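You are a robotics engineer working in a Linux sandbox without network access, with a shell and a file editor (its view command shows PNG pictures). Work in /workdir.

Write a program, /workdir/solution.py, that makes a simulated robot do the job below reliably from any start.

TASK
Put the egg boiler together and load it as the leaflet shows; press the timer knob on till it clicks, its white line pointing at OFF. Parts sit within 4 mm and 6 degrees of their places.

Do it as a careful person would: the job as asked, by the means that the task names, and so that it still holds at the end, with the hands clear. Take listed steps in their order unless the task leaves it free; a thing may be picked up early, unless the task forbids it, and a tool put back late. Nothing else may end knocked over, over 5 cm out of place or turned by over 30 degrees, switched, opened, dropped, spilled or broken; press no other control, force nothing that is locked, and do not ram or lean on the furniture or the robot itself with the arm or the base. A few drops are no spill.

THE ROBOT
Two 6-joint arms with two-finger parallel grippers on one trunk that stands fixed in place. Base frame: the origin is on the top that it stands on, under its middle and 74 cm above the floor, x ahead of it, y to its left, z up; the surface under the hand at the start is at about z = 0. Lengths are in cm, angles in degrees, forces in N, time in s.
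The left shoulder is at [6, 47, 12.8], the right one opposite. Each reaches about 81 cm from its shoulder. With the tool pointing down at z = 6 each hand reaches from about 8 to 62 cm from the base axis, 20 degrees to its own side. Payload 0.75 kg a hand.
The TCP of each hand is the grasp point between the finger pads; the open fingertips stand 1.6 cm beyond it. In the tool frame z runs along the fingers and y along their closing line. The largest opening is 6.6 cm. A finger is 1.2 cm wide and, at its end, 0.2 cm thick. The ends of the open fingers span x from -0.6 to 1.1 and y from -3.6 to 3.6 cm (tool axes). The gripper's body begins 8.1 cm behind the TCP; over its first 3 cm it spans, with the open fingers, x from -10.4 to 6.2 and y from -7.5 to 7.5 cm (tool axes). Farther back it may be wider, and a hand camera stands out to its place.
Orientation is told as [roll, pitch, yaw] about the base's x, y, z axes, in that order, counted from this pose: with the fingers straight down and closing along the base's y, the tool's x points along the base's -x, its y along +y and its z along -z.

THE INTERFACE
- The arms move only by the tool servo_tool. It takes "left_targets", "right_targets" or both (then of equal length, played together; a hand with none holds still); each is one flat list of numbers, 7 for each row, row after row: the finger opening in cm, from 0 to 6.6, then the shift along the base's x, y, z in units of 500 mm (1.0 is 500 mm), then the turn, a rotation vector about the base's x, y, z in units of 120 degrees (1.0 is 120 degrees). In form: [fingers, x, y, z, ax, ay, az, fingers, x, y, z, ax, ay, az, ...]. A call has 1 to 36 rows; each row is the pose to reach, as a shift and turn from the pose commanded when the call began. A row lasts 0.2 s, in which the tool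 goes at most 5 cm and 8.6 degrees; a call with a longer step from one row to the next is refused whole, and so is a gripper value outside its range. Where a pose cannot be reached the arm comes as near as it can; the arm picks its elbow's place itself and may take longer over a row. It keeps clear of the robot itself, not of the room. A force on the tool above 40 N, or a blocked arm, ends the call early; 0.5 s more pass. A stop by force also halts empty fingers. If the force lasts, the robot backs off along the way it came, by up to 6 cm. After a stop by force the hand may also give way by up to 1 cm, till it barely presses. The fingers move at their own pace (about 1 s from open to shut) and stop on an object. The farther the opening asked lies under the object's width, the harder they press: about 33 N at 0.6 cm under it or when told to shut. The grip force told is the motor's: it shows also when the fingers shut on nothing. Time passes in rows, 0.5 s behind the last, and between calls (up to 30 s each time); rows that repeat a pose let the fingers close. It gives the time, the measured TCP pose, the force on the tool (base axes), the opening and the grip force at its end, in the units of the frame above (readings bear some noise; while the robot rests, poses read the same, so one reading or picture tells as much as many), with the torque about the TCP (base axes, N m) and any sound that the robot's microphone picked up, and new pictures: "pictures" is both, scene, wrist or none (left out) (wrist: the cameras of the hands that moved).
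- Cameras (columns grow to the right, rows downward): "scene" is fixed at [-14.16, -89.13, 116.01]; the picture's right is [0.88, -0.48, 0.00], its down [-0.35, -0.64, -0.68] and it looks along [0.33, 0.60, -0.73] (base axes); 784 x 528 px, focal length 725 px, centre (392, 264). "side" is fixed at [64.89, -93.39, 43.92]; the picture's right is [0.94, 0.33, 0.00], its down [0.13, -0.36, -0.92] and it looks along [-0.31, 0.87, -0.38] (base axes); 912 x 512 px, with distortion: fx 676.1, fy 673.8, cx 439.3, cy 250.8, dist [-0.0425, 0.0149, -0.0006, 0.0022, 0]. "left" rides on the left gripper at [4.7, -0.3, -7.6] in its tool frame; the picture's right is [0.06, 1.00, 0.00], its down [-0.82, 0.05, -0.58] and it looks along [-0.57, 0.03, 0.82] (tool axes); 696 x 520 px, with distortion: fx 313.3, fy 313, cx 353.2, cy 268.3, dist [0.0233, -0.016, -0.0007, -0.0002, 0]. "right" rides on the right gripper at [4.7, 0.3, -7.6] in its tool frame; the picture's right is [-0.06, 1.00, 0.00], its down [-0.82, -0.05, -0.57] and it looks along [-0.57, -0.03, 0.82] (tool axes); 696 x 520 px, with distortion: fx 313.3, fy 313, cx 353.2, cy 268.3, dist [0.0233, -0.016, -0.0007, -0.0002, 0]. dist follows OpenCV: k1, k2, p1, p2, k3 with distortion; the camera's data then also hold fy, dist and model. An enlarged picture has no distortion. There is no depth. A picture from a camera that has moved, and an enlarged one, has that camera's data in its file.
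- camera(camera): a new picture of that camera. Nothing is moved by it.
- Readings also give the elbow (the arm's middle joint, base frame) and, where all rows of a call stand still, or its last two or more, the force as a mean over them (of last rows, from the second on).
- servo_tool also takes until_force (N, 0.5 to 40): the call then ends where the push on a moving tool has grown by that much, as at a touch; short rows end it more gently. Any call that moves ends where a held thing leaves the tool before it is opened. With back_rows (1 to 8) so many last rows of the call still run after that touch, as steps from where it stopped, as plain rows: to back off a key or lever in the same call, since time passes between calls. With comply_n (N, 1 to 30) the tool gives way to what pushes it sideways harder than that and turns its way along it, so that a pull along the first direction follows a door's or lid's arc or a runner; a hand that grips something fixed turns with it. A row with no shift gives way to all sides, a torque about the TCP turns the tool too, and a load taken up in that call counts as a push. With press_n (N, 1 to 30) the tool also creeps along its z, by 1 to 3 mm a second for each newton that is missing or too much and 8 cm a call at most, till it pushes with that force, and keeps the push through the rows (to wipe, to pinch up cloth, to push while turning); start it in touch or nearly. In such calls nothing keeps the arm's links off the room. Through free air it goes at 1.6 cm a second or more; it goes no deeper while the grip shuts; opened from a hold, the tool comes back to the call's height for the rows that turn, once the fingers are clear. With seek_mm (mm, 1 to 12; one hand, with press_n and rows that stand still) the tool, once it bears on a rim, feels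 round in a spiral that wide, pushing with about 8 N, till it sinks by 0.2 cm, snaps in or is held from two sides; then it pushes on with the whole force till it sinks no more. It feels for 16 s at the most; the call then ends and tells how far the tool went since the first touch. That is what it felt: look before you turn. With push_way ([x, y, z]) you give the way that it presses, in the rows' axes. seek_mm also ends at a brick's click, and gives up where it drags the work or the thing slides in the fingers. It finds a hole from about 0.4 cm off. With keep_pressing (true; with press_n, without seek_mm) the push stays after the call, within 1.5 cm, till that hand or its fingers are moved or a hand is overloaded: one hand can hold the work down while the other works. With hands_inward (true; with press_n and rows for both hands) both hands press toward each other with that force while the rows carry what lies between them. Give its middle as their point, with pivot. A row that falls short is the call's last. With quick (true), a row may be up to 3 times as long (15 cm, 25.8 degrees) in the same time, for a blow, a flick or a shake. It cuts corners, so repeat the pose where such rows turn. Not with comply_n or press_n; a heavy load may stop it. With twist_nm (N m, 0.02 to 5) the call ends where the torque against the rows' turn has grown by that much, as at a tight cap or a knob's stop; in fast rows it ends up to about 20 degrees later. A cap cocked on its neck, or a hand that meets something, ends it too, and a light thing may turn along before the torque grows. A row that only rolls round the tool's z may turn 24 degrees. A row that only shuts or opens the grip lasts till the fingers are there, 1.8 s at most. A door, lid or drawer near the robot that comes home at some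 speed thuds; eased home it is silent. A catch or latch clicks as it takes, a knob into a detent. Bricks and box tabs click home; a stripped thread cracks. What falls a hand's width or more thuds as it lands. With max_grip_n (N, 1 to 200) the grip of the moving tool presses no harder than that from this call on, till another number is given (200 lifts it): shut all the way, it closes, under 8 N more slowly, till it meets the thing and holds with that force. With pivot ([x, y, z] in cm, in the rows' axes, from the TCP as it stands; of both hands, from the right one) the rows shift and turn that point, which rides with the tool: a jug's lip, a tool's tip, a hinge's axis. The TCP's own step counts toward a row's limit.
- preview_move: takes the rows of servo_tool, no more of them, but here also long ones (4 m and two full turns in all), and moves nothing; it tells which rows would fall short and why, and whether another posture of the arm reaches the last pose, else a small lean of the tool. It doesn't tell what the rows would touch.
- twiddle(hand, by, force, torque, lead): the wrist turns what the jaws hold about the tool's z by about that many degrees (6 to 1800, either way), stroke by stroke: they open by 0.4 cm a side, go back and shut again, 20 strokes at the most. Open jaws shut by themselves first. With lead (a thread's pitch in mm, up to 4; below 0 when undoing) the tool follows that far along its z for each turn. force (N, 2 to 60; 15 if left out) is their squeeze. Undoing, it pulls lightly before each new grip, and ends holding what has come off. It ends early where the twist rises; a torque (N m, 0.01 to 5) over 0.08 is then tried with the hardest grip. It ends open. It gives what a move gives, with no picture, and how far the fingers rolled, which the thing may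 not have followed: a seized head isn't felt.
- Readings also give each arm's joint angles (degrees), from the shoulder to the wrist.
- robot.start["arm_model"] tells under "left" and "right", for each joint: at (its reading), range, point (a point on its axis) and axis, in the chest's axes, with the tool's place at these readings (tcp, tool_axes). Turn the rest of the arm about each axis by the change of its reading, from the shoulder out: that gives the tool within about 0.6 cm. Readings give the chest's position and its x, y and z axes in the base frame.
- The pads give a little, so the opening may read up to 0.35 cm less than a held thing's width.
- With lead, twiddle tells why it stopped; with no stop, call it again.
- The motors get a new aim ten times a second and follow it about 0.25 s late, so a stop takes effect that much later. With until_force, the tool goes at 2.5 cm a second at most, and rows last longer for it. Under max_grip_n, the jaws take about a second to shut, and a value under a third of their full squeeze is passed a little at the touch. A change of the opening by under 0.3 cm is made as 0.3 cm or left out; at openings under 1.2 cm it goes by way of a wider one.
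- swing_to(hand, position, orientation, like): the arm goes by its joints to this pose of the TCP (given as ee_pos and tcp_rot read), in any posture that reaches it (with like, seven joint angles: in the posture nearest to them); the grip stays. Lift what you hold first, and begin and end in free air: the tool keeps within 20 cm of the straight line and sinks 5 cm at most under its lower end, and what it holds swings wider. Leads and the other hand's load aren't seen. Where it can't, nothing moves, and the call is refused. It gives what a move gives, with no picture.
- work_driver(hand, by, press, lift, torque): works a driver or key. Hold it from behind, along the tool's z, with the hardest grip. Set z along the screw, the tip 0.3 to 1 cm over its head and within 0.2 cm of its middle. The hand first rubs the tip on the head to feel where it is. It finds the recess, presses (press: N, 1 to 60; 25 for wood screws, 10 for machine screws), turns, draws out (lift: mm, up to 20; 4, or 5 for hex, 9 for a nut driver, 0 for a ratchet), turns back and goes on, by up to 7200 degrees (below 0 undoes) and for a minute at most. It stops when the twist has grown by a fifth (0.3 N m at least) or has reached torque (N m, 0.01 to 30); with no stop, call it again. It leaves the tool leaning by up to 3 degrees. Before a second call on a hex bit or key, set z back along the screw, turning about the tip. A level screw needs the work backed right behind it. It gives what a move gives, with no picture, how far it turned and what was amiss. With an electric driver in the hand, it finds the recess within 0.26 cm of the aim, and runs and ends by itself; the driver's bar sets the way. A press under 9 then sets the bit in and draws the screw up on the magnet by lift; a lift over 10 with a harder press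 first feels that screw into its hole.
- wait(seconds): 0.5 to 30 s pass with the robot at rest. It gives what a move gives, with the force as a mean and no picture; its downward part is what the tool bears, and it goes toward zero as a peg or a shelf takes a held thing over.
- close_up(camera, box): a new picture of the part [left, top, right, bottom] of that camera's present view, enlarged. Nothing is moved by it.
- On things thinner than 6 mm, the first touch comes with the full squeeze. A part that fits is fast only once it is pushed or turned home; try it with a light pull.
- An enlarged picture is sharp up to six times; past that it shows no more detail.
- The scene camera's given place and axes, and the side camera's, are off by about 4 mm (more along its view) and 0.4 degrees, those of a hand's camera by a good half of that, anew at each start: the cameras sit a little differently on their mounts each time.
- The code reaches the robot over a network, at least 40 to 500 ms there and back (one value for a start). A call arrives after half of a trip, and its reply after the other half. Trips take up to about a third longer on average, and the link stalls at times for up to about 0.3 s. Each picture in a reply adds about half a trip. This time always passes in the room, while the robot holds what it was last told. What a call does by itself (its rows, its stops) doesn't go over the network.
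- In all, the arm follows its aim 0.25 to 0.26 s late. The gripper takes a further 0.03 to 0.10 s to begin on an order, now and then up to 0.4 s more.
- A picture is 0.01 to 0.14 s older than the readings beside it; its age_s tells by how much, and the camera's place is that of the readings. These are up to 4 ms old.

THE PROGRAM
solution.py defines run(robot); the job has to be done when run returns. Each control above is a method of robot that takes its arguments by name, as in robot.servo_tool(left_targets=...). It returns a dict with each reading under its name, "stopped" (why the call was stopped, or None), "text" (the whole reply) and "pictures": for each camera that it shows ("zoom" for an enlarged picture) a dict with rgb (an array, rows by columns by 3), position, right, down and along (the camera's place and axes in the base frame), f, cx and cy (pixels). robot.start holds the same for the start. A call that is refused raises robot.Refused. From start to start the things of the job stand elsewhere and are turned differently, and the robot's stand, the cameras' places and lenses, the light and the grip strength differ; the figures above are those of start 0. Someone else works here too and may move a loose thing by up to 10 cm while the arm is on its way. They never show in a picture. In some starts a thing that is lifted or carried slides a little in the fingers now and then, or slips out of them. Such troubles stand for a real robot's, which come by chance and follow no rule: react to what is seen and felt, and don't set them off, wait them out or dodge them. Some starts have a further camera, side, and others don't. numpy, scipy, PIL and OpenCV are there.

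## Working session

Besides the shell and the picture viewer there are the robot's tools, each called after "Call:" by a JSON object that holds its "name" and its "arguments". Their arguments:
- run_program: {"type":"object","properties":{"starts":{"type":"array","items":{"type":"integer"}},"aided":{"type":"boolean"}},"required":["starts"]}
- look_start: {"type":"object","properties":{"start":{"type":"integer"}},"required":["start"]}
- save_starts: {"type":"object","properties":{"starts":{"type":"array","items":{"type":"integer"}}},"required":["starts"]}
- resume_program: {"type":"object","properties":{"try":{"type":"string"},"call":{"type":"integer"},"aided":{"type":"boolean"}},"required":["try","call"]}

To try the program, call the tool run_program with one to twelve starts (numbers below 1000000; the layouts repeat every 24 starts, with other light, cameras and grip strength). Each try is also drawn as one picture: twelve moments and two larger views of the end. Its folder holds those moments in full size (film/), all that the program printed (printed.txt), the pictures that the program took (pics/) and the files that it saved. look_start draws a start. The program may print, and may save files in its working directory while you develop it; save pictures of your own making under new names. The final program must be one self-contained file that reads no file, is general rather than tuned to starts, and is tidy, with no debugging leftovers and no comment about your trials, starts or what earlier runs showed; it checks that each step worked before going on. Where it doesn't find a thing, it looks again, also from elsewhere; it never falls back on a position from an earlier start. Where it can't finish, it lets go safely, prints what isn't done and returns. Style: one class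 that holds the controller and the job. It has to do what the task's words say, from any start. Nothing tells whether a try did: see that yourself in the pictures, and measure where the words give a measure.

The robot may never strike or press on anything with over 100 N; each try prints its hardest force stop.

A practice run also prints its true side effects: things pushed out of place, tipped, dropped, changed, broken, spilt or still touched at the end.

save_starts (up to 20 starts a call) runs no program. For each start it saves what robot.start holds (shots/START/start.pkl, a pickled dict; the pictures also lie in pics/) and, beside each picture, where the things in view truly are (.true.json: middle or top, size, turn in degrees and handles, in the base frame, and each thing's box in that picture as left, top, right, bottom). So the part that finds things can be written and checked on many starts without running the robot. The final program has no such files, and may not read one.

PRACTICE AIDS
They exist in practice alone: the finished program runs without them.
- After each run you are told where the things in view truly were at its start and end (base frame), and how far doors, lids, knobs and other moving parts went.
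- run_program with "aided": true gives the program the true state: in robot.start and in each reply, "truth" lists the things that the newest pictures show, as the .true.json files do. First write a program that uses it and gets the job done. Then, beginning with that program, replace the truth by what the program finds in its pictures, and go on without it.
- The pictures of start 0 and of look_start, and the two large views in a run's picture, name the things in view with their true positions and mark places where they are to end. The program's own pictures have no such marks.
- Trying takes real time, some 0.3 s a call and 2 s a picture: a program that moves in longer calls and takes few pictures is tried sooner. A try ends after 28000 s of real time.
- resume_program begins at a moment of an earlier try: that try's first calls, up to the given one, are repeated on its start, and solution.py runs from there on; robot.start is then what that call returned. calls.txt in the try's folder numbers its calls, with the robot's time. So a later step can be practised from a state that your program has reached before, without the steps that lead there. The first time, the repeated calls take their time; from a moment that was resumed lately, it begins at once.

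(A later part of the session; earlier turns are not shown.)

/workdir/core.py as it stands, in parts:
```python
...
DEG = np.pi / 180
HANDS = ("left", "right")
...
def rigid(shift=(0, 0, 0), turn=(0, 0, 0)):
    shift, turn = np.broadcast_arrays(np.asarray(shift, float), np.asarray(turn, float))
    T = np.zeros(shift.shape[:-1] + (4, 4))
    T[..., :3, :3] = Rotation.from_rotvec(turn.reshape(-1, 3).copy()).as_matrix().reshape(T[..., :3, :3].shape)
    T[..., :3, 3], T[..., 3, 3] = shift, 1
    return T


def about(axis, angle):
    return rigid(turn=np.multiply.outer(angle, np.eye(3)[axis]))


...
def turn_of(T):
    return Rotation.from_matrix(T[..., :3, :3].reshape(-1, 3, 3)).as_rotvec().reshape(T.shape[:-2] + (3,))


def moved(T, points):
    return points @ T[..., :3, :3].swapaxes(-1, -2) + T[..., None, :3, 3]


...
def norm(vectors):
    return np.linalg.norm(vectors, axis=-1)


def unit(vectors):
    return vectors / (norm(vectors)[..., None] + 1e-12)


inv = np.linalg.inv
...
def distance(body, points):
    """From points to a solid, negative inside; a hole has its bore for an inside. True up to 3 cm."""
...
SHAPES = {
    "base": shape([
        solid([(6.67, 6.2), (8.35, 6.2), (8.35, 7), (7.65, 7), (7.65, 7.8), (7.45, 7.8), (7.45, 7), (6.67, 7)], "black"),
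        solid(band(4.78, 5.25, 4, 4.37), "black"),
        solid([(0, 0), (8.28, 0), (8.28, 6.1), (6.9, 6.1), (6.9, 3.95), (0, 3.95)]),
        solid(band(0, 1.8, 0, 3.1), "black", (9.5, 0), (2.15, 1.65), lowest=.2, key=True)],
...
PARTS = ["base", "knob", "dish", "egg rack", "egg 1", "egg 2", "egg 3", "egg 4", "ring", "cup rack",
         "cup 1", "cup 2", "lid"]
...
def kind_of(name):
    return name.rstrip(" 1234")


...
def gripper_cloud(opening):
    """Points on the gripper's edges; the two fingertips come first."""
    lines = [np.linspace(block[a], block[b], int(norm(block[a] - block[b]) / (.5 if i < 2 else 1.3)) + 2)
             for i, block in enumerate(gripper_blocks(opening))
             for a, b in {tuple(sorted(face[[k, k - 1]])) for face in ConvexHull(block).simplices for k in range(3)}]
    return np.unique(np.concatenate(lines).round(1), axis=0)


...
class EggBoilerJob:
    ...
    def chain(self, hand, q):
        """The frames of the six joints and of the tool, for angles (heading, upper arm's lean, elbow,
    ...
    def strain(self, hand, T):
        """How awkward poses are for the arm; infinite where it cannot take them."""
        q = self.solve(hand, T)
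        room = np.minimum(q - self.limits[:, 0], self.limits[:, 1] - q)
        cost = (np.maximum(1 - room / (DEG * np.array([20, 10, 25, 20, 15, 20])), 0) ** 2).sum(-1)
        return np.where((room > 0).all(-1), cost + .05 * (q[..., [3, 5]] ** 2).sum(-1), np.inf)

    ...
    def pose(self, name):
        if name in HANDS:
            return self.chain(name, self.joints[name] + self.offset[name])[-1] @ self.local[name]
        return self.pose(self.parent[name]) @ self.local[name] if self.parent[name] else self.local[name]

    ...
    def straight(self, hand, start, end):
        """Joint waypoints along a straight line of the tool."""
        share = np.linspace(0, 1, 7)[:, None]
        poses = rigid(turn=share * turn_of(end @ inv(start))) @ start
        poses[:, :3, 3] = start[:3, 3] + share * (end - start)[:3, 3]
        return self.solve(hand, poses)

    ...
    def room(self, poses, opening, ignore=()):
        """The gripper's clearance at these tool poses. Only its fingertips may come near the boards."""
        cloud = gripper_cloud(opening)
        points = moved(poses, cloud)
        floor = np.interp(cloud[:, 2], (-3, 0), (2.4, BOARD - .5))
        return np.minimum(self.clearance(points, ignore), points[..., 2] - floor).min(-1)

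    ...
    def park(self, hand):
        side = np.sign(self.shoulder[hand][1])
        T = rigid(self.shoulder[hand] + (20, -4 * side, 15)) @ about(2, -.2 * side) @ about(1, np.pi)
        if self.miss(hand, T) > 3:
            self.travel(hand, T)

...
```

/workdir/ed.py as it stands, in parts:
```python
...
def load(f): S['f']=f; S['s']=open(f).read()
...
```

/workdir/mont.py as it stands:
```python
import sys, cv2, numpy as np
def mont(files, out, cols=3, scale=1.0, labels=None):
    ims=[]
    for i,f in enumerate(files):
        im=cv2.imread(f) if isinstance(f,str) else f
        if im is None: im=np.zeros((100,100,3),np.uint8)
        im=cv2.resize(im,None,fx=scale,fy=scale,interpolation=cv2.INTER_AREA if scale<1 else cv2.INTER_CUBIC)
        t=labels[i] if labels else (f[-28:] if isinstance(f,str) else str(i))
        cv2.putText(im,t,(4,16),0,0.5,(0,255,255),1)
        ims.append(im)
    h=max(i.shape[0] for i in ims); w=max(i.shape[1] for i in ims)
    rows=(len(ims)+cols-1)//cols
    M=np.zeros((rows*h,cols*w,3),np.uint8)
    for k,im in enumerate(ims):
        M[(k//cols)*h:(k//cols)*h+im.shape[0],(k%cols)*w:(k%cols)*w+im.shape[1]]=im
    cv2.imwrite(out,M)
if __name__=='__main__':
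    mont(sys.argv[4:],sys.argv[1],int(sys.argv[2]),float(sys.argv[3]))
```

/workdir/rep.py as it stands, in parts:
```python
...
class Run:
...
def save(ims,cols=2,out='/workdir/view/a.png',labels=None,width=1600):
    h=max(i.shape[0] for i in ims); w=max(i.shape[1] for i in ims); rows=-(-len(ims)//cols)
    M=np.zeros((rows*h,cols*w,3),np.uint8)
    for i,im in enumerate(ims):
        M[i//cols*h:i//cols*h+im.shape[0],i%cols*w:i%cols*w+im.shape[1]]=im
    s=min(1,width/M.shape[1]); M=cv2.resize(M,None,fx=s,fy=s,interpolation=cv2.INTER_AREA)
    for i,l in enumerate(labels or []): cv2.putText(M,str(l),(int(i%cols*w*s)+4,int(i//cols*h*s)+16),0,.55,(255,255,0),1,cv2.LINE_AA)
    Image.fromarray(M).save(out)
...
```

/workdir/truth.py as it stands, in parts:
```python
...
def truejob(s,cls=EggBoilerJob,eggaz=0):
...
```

View /workdir/view/a.png

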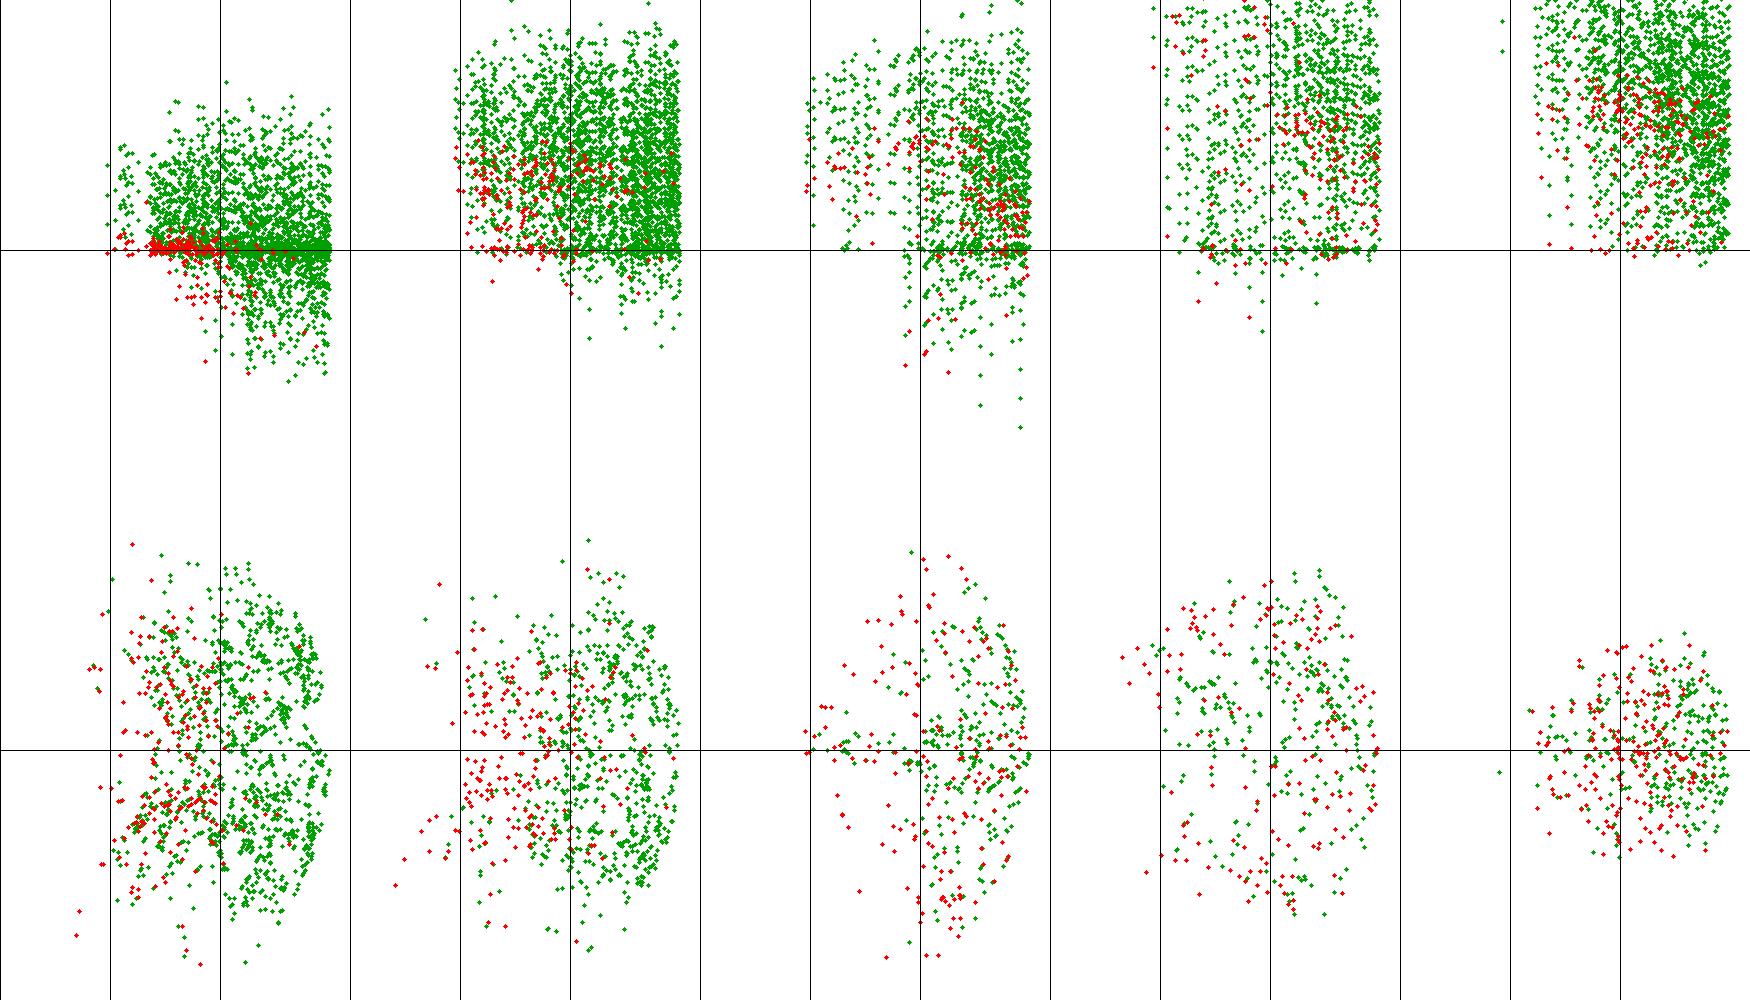

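```bash
cd /workdir; cat > p_.py <<'E'
from rep import *
R=Run('runs/016_start3'); j=R.job
Q,Y=pickle.load(open('/tmp/qy.pkl','rb'))
F=j.chain('left',Q); T=F[-1]; S=j.shoulder['left']
def err(v):
    o=np.argsort(v); y=Y[o]; e=np.cumsum(1-y)+(y.sum()-np.cumsum(y)); return int(e.min()),round(float(v[o][e.argmin()]),2)
cl=gripper_cloud(6.6)
sets=dict(all=cl,fing=cl[cl[:,2]>-7.1],tips=cl[cl[:,2]>-3.1],axis=np.c_[np.zeros((23,2)),np.linspace(-20,1.6,23)])
out=[]
for nm,c in sets.items():
    P=moved(T,c)-S*(1,1,0)
    for top in range(0,15,1):
        for r in (0,2,4,5,6,7,8):
            dz=np.maximum(P[...,2]-top,0)
            out.append((err(np.hypot(np.maximum(norm(P[...,:2])-r,0),dz).min(1)),nm,'cyl',top,r))
            out.append((err(np.hypot(norm(np.maximum(np.abs(P[...,:2])-r,0)),dz).min(1)),nm,'box',top,r))
for o in sorted(out)[:12]: print(o)
for nm in sets: print(min(o for o in out if o[1]==nm))
E
python3 p_.py
```

```text
((115, 3.44), 'all', 'cyl', 5, 8)
((117, 3.62), 'tips', 'cyl', 5, 8)
((118, 3.44), 'fing', 'cyl', 5, 8)
((123, 2.87), 'all', 'cyl', 6, 8)
((123, 2.87), 'fing', 'cyl', 6, 8)
((123, 2.87), 'tips', 'cyl', 6, 8)
((124, 4.72), 'all', 'cyl', 4, 7)
((126, 4.31), 'fing', 'cyl', 5, 7)
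((128, 4.31), 'tips', 'cyl', 5, 7)
((128, 4.73), 'fing', 'cyl', 4, 7)
((128, 4.8), 'all', 'box', 4, 6)
((129, 4.31), 'all', 'cyl', 5, 7)
((115, 3.44), 'all', 'cyl', 5, 8)
((118, 3.44), 'fing', 'cyl', 5, 8)
((117, 3.62), 'tips', 'cyl', 5, 8)
((179, 3.09), 'axis', 'box', 6, 8)
```

```bash
cd /workdir; cat > p_.py <<'E'
from rep import *
R=Run('runs/016_start3'); j=R.job
Q,Y=pickle.load(open('/tmp/qy.pkl','rb'))
F=j.chain('left',Q); T=F[-1]; S=j.shoulder['left']
im=np.full((900,1800,3),255,np.uint8); k=16
for q,y in sorted(zip(T,Y),key=lambda a:a[1]):
    p=(q@(0,0,-3,1))[:3]-S*(1,1,0); col=(255,0,0) if y else (0,160,0)
    if y or p[2]<7: cv2.circle(im,(int(450+p[0]*k),int(300-p[1]*k)),3,col,-1)
    cv2.circle(im,(int(1000+np.hypot(*p[:2])*30),int(700-p[2]*30)),3,col,-1)
cv2.circle(im,(450,300),5,(0,0,0),-1)
for x in range(0,30,5): cv2.line(im,(1000+x*30,0),(1000+x*30,900),(0,0,0)); cv2.line(im,(1000,700-x*30),(1800,700-x*30),(0,0,0))
Image.fromarray(im).save('view/a.png')
E
python3 p_.py
```

```text
(no output)
```

View /workdir/view/a.png

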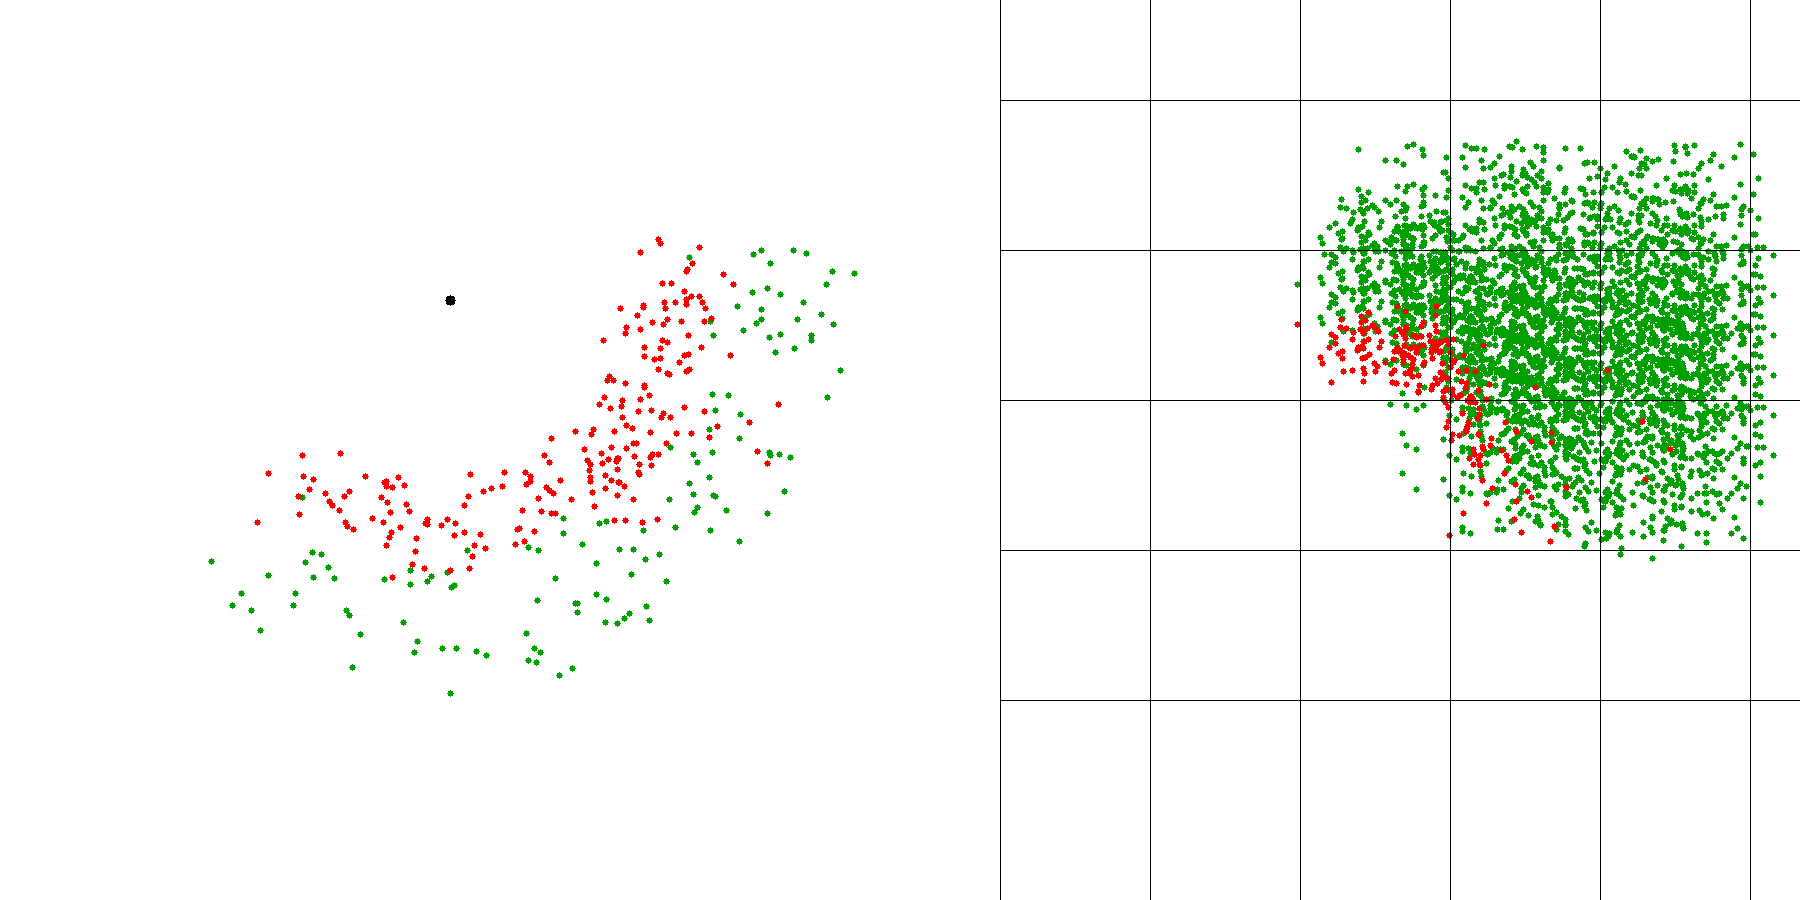

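```bash
cd /workdir; cat > x1.py <<'E'
from dev import *
import re
def main(job):
    rng=np.random.default_rng(int(abs(job.robot.start['left_ee_pos'][0])*1000)); out=[]
    for h in HANDS: job.park(h)
    h='left'
    while len(out)<500:
        a=rng.uniform(-80,10)*DEG; r=rng.uniform(11,19); p=job.shoulder[h]+(r*np.cos(a),r*np.sin(a),0); p[2]=rng.uniform(2.3,4.5)
        T=rigid(p)@about(2,rng.uniform(0,6.3))@about(1,np.pi-rng.uniform(-60,60)*DEG)
        A=rigid(6*np.array([np.cos(a),np.sin(a),0.3]))@T
        if not np.isfinite(job.strain(h,T)+job.strain(h,A)) or job.room(T,6.6)<.1: continue
        w=job.straight(h,A,T); w=np.array([np.interp(np.linspace(0,6,19),np.arange(7),c) for c in w.T]).T
        if np.abs(np.diff(w,axis=0)).max()>.3: continue
        line=np.r_[np.linspace(job.joints[h],w[0],17),w[1:]]
        P=job.chain(h,line)[-1]; tv=turn_of(P@inv(P[0]))
        for i in range(1,len(tv)):
            alt=tv[i]-2*np.pi*unit(tv[i])
            if norm(alt-tv[i-1])<norm(tv[i]-tv[i-1]): tv[i]=alt
        op=rng.choice([6.6,6.6,4.3])
        rows=np.c_[np.full(len(P)-1,op),(P[1:,:3,3]-P[0,:3,3])/50,tv[1:]/(120*DEG)]
        try: t=job.robot.preview_move(left_targets=rows.ravel().tolist())['text']
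        except job.robot.Refused as e: t='REF '+str(e)
        out.append((line[1:],t,op))
    pickle.dump(out,open('prev.pkl','wb'))
E
```

```text
(no output)
```

Call:
{"name": "run_program", "arguments": {"starts": [8,0], "aided": true}}

```text
start 8: the program ran to its end; ended at 38 s after 502 calls; force stops 0; side effects: none; picture: runs/017_start8/film.png
truly, at the start (base frame, cm): egg boiler base middle [39.7, -1.3, 3.9], turned -89.0 degrees; water dish middle [24.8, -37.5, 1.6], turned 67.0 degrees; red egg rack middle [29.3, 18.3, 3.4], turned -91.0 degrees; white egg middle [18.1, 38.8, 2.1], turned -88.0 degrees; white egg middle [32.1, 39.2, 4.3], turned -91.0 degrees; white egg middle [22.3, 29.7, 3.7], turned 23.0 degrees; white egg middle [32.0, 32.4, 4.3], turned -91.0 degrees; steam ring middle [50.3, 41.6, 4.0], turned -22.0 degrees; white cup rack middle [29.3, -19.8, 3.1], turned -90.0 degrees; poaching cup middle [43.5, 19.7, 2.2], turned -91.0 degrees; poaching cup middle [50.0, 14.1, 2.2], turned -91.0 degrees; boiler lid middle [45.0, -35.5, 5.0], turned -90.0 degrees; timer knob middle [49.2, -17.3, 1.7], turned 77.0 degrees; red napkin middle [30.8, -57.2, 2.1], its own corners [[31.3, -55.2, 0.1], [40.4, -59.6, 0.2], [37.1, -49.0, 0.1], [20.7, -53.4, 0.1]], 33% lying open; green drying board middle [37.6, 26.7, 1.2], turned -91.0 degrees; green drying board middle [37.5, -28.0, 0.4], turned -90.0 degrees
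truly, at the end (base frame, cm): egg boiler base middle [39.7, -1.3, 3.9], turned -89.0 degrees; water dish middle [24.8, -37.5, 1.6], turned 67.0 degrees; red egg rack middle [29.3, 18.3, 3.4], turned -91.0 degrees; white egg middle [18.1, 38.8, 2.1], turned -88.0 degrees; white egg middle [32.1, 39.2, 4.3], turned -91.0 degrees; white egg middle [22.3, 29.7, 3.7], turned 23.0 degrees; white egg middle [32.0, 32.4, 4.3], turned -91.0 degrees; steam ring middle [50.3, 41.6, 4.0], turned -22.0 degrees; white cup rack middle [29.3, -19.8, 3.1], turned -90.0 degrees; poaching cup middle [43.5, 19.7, 2.2], turned -91.0 degrees; poaching cup middle [50.0, 14.1, 2.2], turned -91.0 degrees; boiler lid middle [45.0, -35.5, 5.0], turned -90.0 degrees; timer knob middle [49.2, -17.3, 1.7], turned 77.0 degrees; red napkin middle [30.8, -57.2, 2.1], its own corners [[31.3, -55.2, 0.1], [40.4, -59.6, 0.2], [37.1, -49.0, 0.1], [20.7, -53.4, 0.1]], 33% lying open; green drying board middle [37.5, -28.0, 0.4], turned -90.0 degrees; green drying board middle [37.6, 26.7, 1.2], turned -91.0 degrees
[1 z-1] travel left [26.   42.98 27.8 ] q [-11. -17.  96.  -0. 101.   0.] miss [ 0.06 -0.01 -0.28] 2.4s cpu 0.0
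[2 z-1] travel right [ 26.   -43.02  27.8 ] q [ 12. -18.  96.  -0. 101.   0.] miss [-0.   -0.04 -0.31] 2.4s cpu 0.0
offsets {'left': array([0., 0., 0., 0., 0., 0.]), 'right': array([0., 0., 0., 0., 0., 0.])}
real 94 s {'servo_tool': 4, 'preview_move': 88}

start 0: the program ran to its end; ended at 39 s after 502 calls; force stops 0; side effects: none; picture: runs/017_start0/film.png
truly, at the start (base frame, cm): egg boiler base middle [37.0, 0.0, 3.9], turned -90.0 degrees; water dish middle [26.2, -39.7, 1.6], turned 11.0 degrees; red egg rack middle [29.3, 19.5, 3.4], turned -90.0 degrees; white egg middle [19.3, 47.0, 2.1], turned -174.0 degrees; white egg middle [31.9, 40.4, 4.3], turned -90.0 degrees; white egg middle [17.3, 30.6, 2.2], turned 89.0 degrees; white egg middle [31.9, 33.6, 4.3], turned -90.0 degrees; steam ring middle [50.9, 42.9, 4.0], turned -137.0 degrees; white cup rack middle [27.4, -19.5, 3.1], turned -90.0 degrees; poaching cup middle [43.5, 21.0, 2.2], turned -90.0 degrees; poaching cup middle [45.2, 13.2, 2.2], turned 102.0 degrees; boiler lid middle [50.6, -36.0, 5.0], turned 55.0 degrees; timer knob middle [40.7, -12.2, 1.7], turned -37.0 degrees; green drying board middle [37.5, 28.0, 1.2], turned -90.0 degrees; green drying board middle [35.7, -27.7, 0.4], turned -90.0 degrees; egg boiler leaflet middle [66.6, -1.6, 13.3], turned -90.0 degrees
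truly, at the end (base frame, cm): egg boiler base middle [37.0, 0.0, 3.9], turned -90.0 degrees; water dish middle [26.2, -39.7, 1.6], turned 11.0 degrees; red egg rack middle [29.3, 19.5, 3.4], turned -90.0 degrees; white egg middle [19.3, 47.0, 2.1], turned -174.0 degrees; white egg middle [31.9, 40.4, 4.3], turned -90.0 degrees; white egg middle [17.3, 30.6, 2.2], turned 89.0 degrees; white egg middle [31.9, 33.6, 4.3], turned -90.0 degrees; steam ring middle [50.9, 42.9, 4.0], turned -137.0 degrees; white cup rack middle [27.4, -19.5, 3.1], turned -90.0 degrees; poaching cup middle [43.5, 21.0, 2.2], turned -90.0 degrees; poaching cup middle [45.2, 13.2, 2.2], turned 102.0 degrees; boiler lid middle [50.6, -36.0, 5.0], turned 55.0 degrees; timer knob middle [40.7, -12.2, 1.7], turned -37.0 degrees; red napkin middle [30.8, -57.2, 2.1], its own corners [[31.3, -55.2, 0.1], [40.4, -59.6, 0.2], [37.1, -49.0, 0.1], [20.7, -53.4, 0.1]], 33% lying open; green drying board middle [37.5, 28.0, 1.2], turned -90.0 degrees; green drying board middle [35.7, -27.7, 0.4], turned -90.0 degrees
[1 z-1] travel left [26.  43.  27.8] q [-11. -18.  96.  -0. 101.   0.] miss [ 0.2   0.   -0.23] 2.0s cpu 0.0
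[2 z-1] travel right [ 26.  -43.   27.8] q [ 10. -17.  95.   1. 102.  -1.] miss [ 0.05  0.13 -0.81] 3.8s cpu 0.0
offsets {'left': array([0., 0., 0., 0., 0., 0.]), 'right': array([0., 0., 0., 0., 0., 0.])}
real 94 s {'servo_tool': 5, 'preview_move': 86}
```

```bash
cd /workdir; cat > p_.py <<'E'
from rep import *
import re,collections
R=Run('runs/016_start3'); j=R.job
Q=[];O=[];OK=[];why=collections.Counter()
for d in glob.glob('runs/017_*'):
    for line,t,op in pickle.load(open(d+'/prev.pkl','rb')):
        m=re.search(r'\(row (\d+): ([^;]*); short by ([\d.]+) cm',t)
        why[m.group(2) if m else t[:30]]+=1
        if not m: OK.append((line[-1],op))
        elif 'body' in m.group(2) and int(m.group(1))>17:
            k=int(m.group(1))-1; Q.append((line[k]+line[k-1])/2); O.append(op)
print(why,len(Q)); Q=np.array(Q); O=np.array(O); pickle.dump((Q,O,OK),open('/tmp/qy2.pkl','wb'))
T=j.chain('left',Q)[-1]; S=j.shoulder['left']
# the pedestal's axis point in the tool frame
out=[]
for nm,f in dict(all=lambda c:c,fing=lambda c:c[c[:,2]>-7.1],tips=lambda c:c[c[:,2]>-3.1]).items():
  for useop in (0,1):
    P=np.array([moved(t,f(gripper_cloud(6.6)))-S*(1,1,0) if not useop or o==6.6 else moved(t,(lambda c:c-np.sign(c[:,1:2])*(c[:,2:]>-7.1)*(0,1.15,0))(f(gripper_cloud(6.6))))-S*(1,1,0) for t,o in zip(T,O)])
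    for top in range(0,15,1):
        for r in (0,2,4,5,6,7,8):
            dz=np.maximum(P[...,2]-top,0)
            v=np.hypot(np.maximum(norm(P[...,:2])-r,0),dz).min(1); out.append((round(v.std(),2),round(v.mean(),2),nm,useop,'cyl',top,r))
            v=np.hypot(norm(np.maximum(np.abs(P[...,:2])-r,0)),dz).min(1); out.append((round(v.std(),2),round(v.mean(),2),nm,useop,'box',top,r))
for o in sorted(out)[:8]: print(o)
im=np.full((900,1800,3),255,np.uint8); k=25
s=moved(inv(T),(S*(1,1,0)+(0,0,4))[None])[:,0]
for p,o,t in zip(s,O,T):
    col=(255,0,0) if o==6.6 else (0,0,255)
    cv2.circle(im,(int(450+p[0]*k),int(450-p[1]*k)),3,col,-1)
    cv2.circle(im,(int(1350+p[0]*k),int(450+p[2]*k)),3,col,-1)
for c in (450,1350):
  for x in range(-15,16,5): cv2.line(im,(c+x*k,0),(c+x*k,900),(0,0,0)); cv2.line(im,(0,450+x*k),(1800,450+x*k),(0,0,0))
Image.fromarray(im).save('view/a.png')
E
python3 p_.py | sed 's/np.float64//g'
```

```text
Counter({"the arm would meet the robot's body": 573, 'every row is in reach': 427}) 573
((0.44), (8.64), 'all', 0, 'box', 4, 2)
((0.44), (8.98), 'all', 0, 'box', 3, 2)
((0.46), (2.94), 'all', 0, 'cyl', 6, 8)
((0.46), (4.18), 'all', 0, 'cyl', 5, 7)
((0.47), (3.29), 'all', 0, 'cyl', 5, 8)
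((0.47), (5.1), 'all', 0, 'cyl', 5, 6)
((0.48), (3.86), 'all', 0, 'cyl', 6, 7)
((0.48), (5.46), 'all', 0, 'cyl', 4, 6)
```

View /workdir/view/a.png

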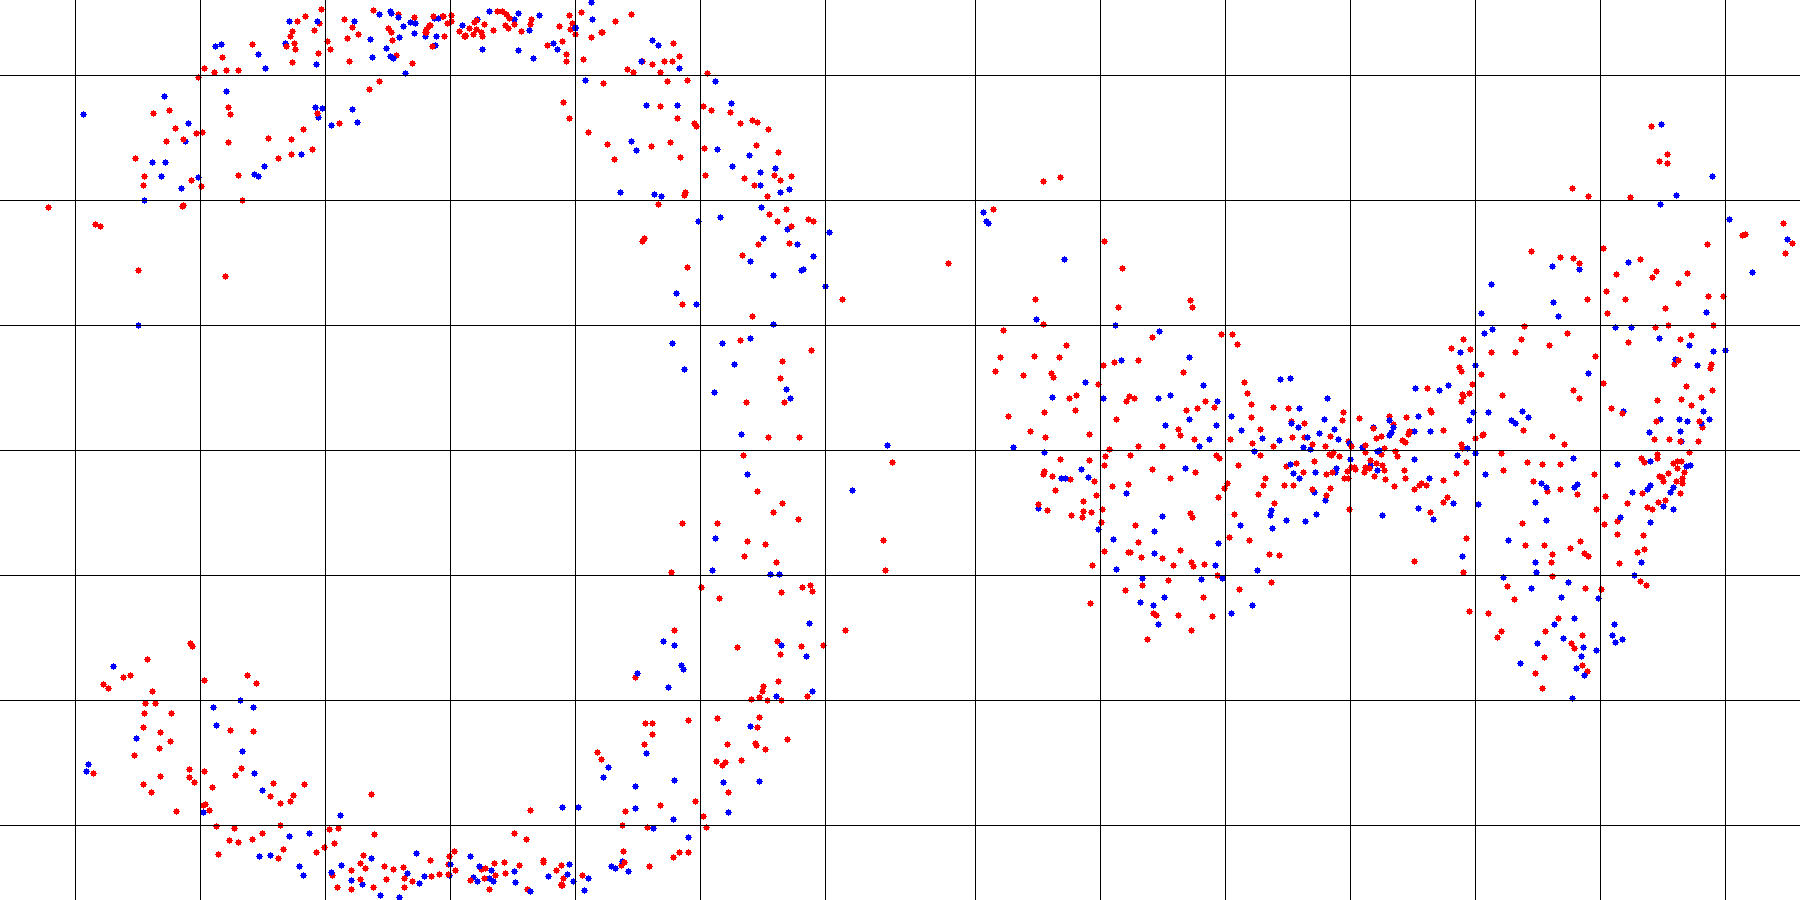

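```bash
cd /workdir; cat truth.py t2.py; python3 - <<'E'
from truth import *
for s in range(24):
    j=truejob(s); o=[]
    for n in PARTS:
        if kind_of(n)=='egg' and n in j.local:
            T=j.pose(n); d=T[:2,3]-(6,47); r=norm(d)
            if r<22: o.append('r%.1f z%.1f %s'%(r,T[2,3],'up' if T[2,2]>.9 else 'tip%+.0f'%((np.degrees(np.arctan2(T[1,2],T[0,2])-np.arctan2(d[1],d[0]))+180)%360-180)))
    print(s,o)
E
```

```text
import glob,json,pickle
from core import *
import dev
def things(s):
    T={}
    for f in glob.glob(f'/workdir/shots/{s}/pics/*.true.json'):
        d=json.load(open(f)); d=d if isinstance(d,list) else d.get('things',d)
        for t in d: T[(t['name'],tuple(t['centre']))]=t
    return list(T.values())
def truejob(s,cls=EggBoilerJob,eggaz=0):
    class R: start=pickle.load(open(f'/workdir/shots/{s}/start.pkl','rb')); calls=[]; nz=0; truth=None
    j=cls(R); cnt={}
    for t in things(s):
        k=dev.NAMES.get(t['name'])
        if not k: continue
        cnt[k]=cnt.get(k,0)+1; n=k+' %d'%cnt[k] if k in('egg','cup') else k
        T=rigid(t['centre'])@about(2,(t['yaw']-90)*DEG)
        if k=='egg': T=T@about(2,eggaz)@about(1,t['tilt']*DEG)
        else: T=T@along(2,-t['size'][2]/2)
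        if k=='base': T=T@along(0,-2.5)
        j.put(n,T,None,.01,.1)
    return j
from truth import *
import time,sys
f=lambda T:round(np.degrees(np.arccos(min(1,-T[2,2]))))
az=float(sys.argv[1])*DEG
for s in map(int,sys.argv[2:]):
    j=truejob(s,eggaz=az); out=[]
    eggs=sorted([n for n in j.known() if kind_of(n)=='egg'],key=lambda n:j.pose(n)[2,2])
    for n in PARTS[1:4]+eggs+PARTS[8:]:
        if n not in j.local:
            out.append(n+' unseen'); j.put(n,rigid((30,20,1)),None,.01,.1); j.put(n,j.seats(n,j.places(n)[0])[0],None,.01,.1); j.done.add(n); continue
        o=n
        for k in range(4):
            t=time.time()
            try: h,G,goal=j.route(n)
            except RuntimeError: o+=' NONE'; break
            p=j.plan(n,j.pose(n),j.seats(n,j.places(n)[0]) if goal is None else goal[None])
            o+=' %s %.1f %d>%d'%(h[0],p[0],f(j.pose(n)@p[2]),f(p[3]@p[2]))+(' (%.0fs)'%(time.time()-t) if time.time()-t>3 else '')
            if goal is None: break
            j.put(n,goal,None,.01,.1); o+=' STOP'
        out.append(o)
        j.put(n,j.seats(n,j.places(n)[0])[0],None,.01,.1); j.done.add(n)
    print(s,' | '.join(out),flush=True)
0 ['r13.3 z2.1 tip+96', 'r19.9 z2.2 tip+54']
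1 ['r13.7 z2.9 up']
2 ['r21.0 z2.2 tip+48']
3 ['r16.0 z2.2 tip-132']
4 ['r20.2 z4.3 up', 'r16.7 z2.3 tip-60']
5 ['r14.1 z2.2 tip-135', 'r20.2 z2.9 up']
6 ['r16.9 z2.2 tip+14']
7 ['r19.2 z4.3 up', 'r20.9 z4.3 up']
8 ['r14.6 z2.1 tip-144']
9 ['r18.1 z2.9 up']
10 ['r13.0 z2.0 tip+171']
11 ['r19.7 z4.3 up', 'r19.4 z2.9 up']
12 ['r16.8 z2.9 up']
13 ['r20.2 z4.3 up', 'r17.2 z2.9 up']
14 ['r20.2 z4.3 up']
15 ['r14.4 z2.9 up', 'r19.4 z3.7 up']
16 ['r14.0 z2.9 up', 'r21.0 z2.3 tip-96']
17 ['r14.8 z2.2 tip-121', 'r21.6 z2.9 up']
18 ['r15.3 z2.9 up']
19 ['r14.2 z2.7 tip-165', 'r21.4 z2.3 tip+80']
20 ['r15.4 z2.9 up', 'r21.4 z2.9 up']
21 ['r16.9 z2.9 up', 'r15.4 z2.3 tip-112']
22 ['r17.2 z2.9 up', 'r19.2 z3.7 up']
23 ['r16.3 z2.9 up']
```

```bash
cd /workdir; cat > p_.py <<'E'
from rep import *
R=Run('runs/016_start3'); j=R.job
Q,O,OK=pickle.load(open('/tmp/qy2.pkl','rb'))
T=j.chain('left',Q)[-1]; S=j.shoulder['left']; cl=gripper_cloud(6.6)
P=moved(T,cl)-S*(1,1,0)
D=np.hypot(np.maximum(norm(P[...,:2])-8,0),np.maximum(P[...,2]-6,0)); v=D.min(1); i=D.argmin(1); p=P[np.arange(len(P)),i]; c=cl[i]
az=np.degrees(np.arctan2(p[:,1],p[:,0]))
print('by az'); 
for a in range(-100,30,15):
    m=(az>=a)&(az<a+15)
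    if m.sum()>3: print(a,m.sum(),v[m].mean().round(2),v[m].std().round(2))
print('by z')
for a in range(0,11):
    m=(p[:,2]>=a)&(p[:,2]<a+1)
    if m.sum()>3: print(a,m.sum(),v[m].mean().round(2),v[m].std().round(2))
print('by point')
key=np.c_[c[:,0],np.abs(c[:,1]),c[:,2]].round(0)
for k in np.unique(key,axis=0):
    m=(key==k).all(1)
    if m.sum()>5: print(k,m.sum(),v[m].mean().round(2),v[m].std().round(2),v[m].max().round(2))
# egg in a hole
pts=np.array([(1.74*np.cos(a),1.74*np.sin(a),z) for a in np.linspace(0,6.28,73) for z in (.4,.3)]); body=SHAPES['egg']['solids'][0]
for th in (0,25,45,65,90,110):
    best=(9,0)
    for dx in np.arange(-.8,.8,.05):
        zs=np.arange(3,1,-.01); Ts=rigid(np.c_[0*zs+dx,0*zs,zs])@about(1,th*DEG); ok=distance(body,moved(inv(Ts),pts)).min(1)>0; z=zs[np.argmin(ok)]
        if z<best[0]: best=(z,dx)
    print(th,np.round(best,2))
E
python3 p_.py | sed 's/np.float64//g'
```

```text
by az
-100 21 2.69 0.3
-85 55 2.21 0.39
-70 82 2.74 0.33
-55 110 3.18 0.29
-40 97 3.34 0.29
-25 90 3.09 0.33
-10 65 2.63 0.31
5 43 3.03 0.31
20 9 3.09 0.32
by z
2 8 2.81 0.43
3 21 3.12 0.57
4 6 3.31 0.21
5 50 2.96 0.44
6 245 2.85 0.47
7 210 2.99 0.44
8 30 3.12 0.32
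by point
[-11.   3.  -9.] 8 2.45 0.56 3.35
[-3.  6. -4.] 24 3.17 0.52 3.8
[-2.  6. -4.] 25 3.15 0.3 3.7
[-2.  6. -3.] 79 2.96 0.48 3.67
[-2.  6. -2.] 25 3.15 0.4 3.62
[-2.  8. -7.] 12 2.85 0.56 3.91
[-1.  5. -1.] 16 3.19 0.45 3.91
[-1.  6. -3.] 29 2.92 0.44 3.7
[ 0.  6. -3.] 27 2.95 0.31 3.42
[1. 4. 2.] 28 3.14 0.49 3.89
[ 1.  5. -0.] 8 2.97 0.4 3.66
[ 1.  6. -3.] 27 2.94 0.37 3.4
[ 2.  6. -3.] 60 2.76 0.5 3.47
[ 2.  8. -7.] 21 2.94 0.4 3.65
[ 3.  4. -3.] 14 2.85 0.39 3.33
[ 3.  5. -3.] 7 2.82 0.33 3.14
[ 3.  6. -5.] 27 2.95 0.47 3.78
[ 3.  6. -3.] 86 2.82 0.37 3.49
[ 6.  1. -7.] 8 2.97 0.46 3.6
0 [2.26 0.  ]
25 [2.28 0.3 ]
45 [2.22 0.5 ]
65 [2.15 0.5 ]
90 [2.11 0.2 ]
110 [ 2.15 -0.3 ]
```

```bash
cd /workdir; cat > p_.py <<'E'
from rep import *
from scipy.optimize import least_squares
R=Run('runs/016_start3'); j=R.job
Q,O,OK=pickle.load(open('/tmp/qy2.pkl','rb'))
T=j.chain('left',Q)[-1]; S=j.shoulder['left']; cl=gripper_cloud(6.6)
P=moved(T,cl)-S*(1,1,0)
def f(x,P=P): return norm(np.maximum(np.abs(P)-(x[0],x[1],x[2]),0)).min(1)-x[3]
r=least_squares(f,[6,6,6,3]); print(r.x,r.fun.std(),np.percentile(r.fun,[1,5,50,95,99,100]))
for x in ([5,5,5,5],[4.5,4.5,5,5.5],[5.5,5.5,5,4.5]):
    v=f(x); print(x,v.mean().round(2),v.std().round(2),v.max().round(2))
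Q,Y=pickle.load(open('/tmp/qy.pkl','rb')); v=f(r.x,moved(j.chain('left',Q)[-1],cl)-S*(1,1,0)); print(np.percentile(v[Y==1],[5,50,90,95,99]),np.percentile(v[Y==0],[0,1,5]))
E
python3 p_.py | sed 's/np.float64//g'
```

```text
[3.16 2.36 3.85 7.77] 0.3631760911942142 [-0.86 -0.52 -0.01  0.59  0.98  1.6 ]
[5, 5, 5, 5] 0.0 0.6 1.51
[4.5, 4.5, 5, 5.5] 0.04 0.55 1.45
[5.5, 5.5, 5, 4.5] -0.02 0.64 1.57
[-1.78 -0.29  0.74  1.12  1.65] [-2.45 -0.45  0.52]
```

```bash
cd /workdir; cat > p_.py <<'E'
from rep import *
from scipy.optimize import least_squares
R=Run('runs/016_start3'); j=R.job
Q,O,OK=pickle.load(open('/tmp/qy2.pkl','rb'))
T=j.chain('left',Q)[-1]; S=j.shoulder['left']; cl=gripper_cloud(6.6)
P=moved(T,cl)-S*(1,1,0)
def f(x,P=P): return np.hypot(np.maximum(norm(np.maximum(np.abs(P[...,:2])-x[:2],0))-x[4],0),np.maximum(P[...,2]-x[2],0)).min(1)-x[3]
for x0 in ([3,2,6,3,5],[3,2,4,7,1]):
  r=least_squares(f,x0); print(r.x,r.fun.std(),np.percentile(r.fun,[1,5,50,95,99,100]))
Q,Y=pickle.load(open('/tmp/qy.pkl','rb')); v=f(r.x,moved(j.chain('left',Q)[-1],cl)-S*(1,1,0)); print(np.percentile(v[Y==1],[5,50,90,95,99]),np.percentile(v[Y==0],[0,1,5]))
E
python3 p_.py | sed 's/np.float64//g'
```

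```text
[13.56  2.59  8.12  0.   10.18] 0.0 [-0. -0. -0. -0. -0. -0.]
[ 2.2   2.05  8.12 -0.    9.24] 3.308722450212111e-24 [0. 0. 0. 0. 0. 0.]
[0.   0.   0.   0.08 0.4 ] [0. 0. 0.]
```

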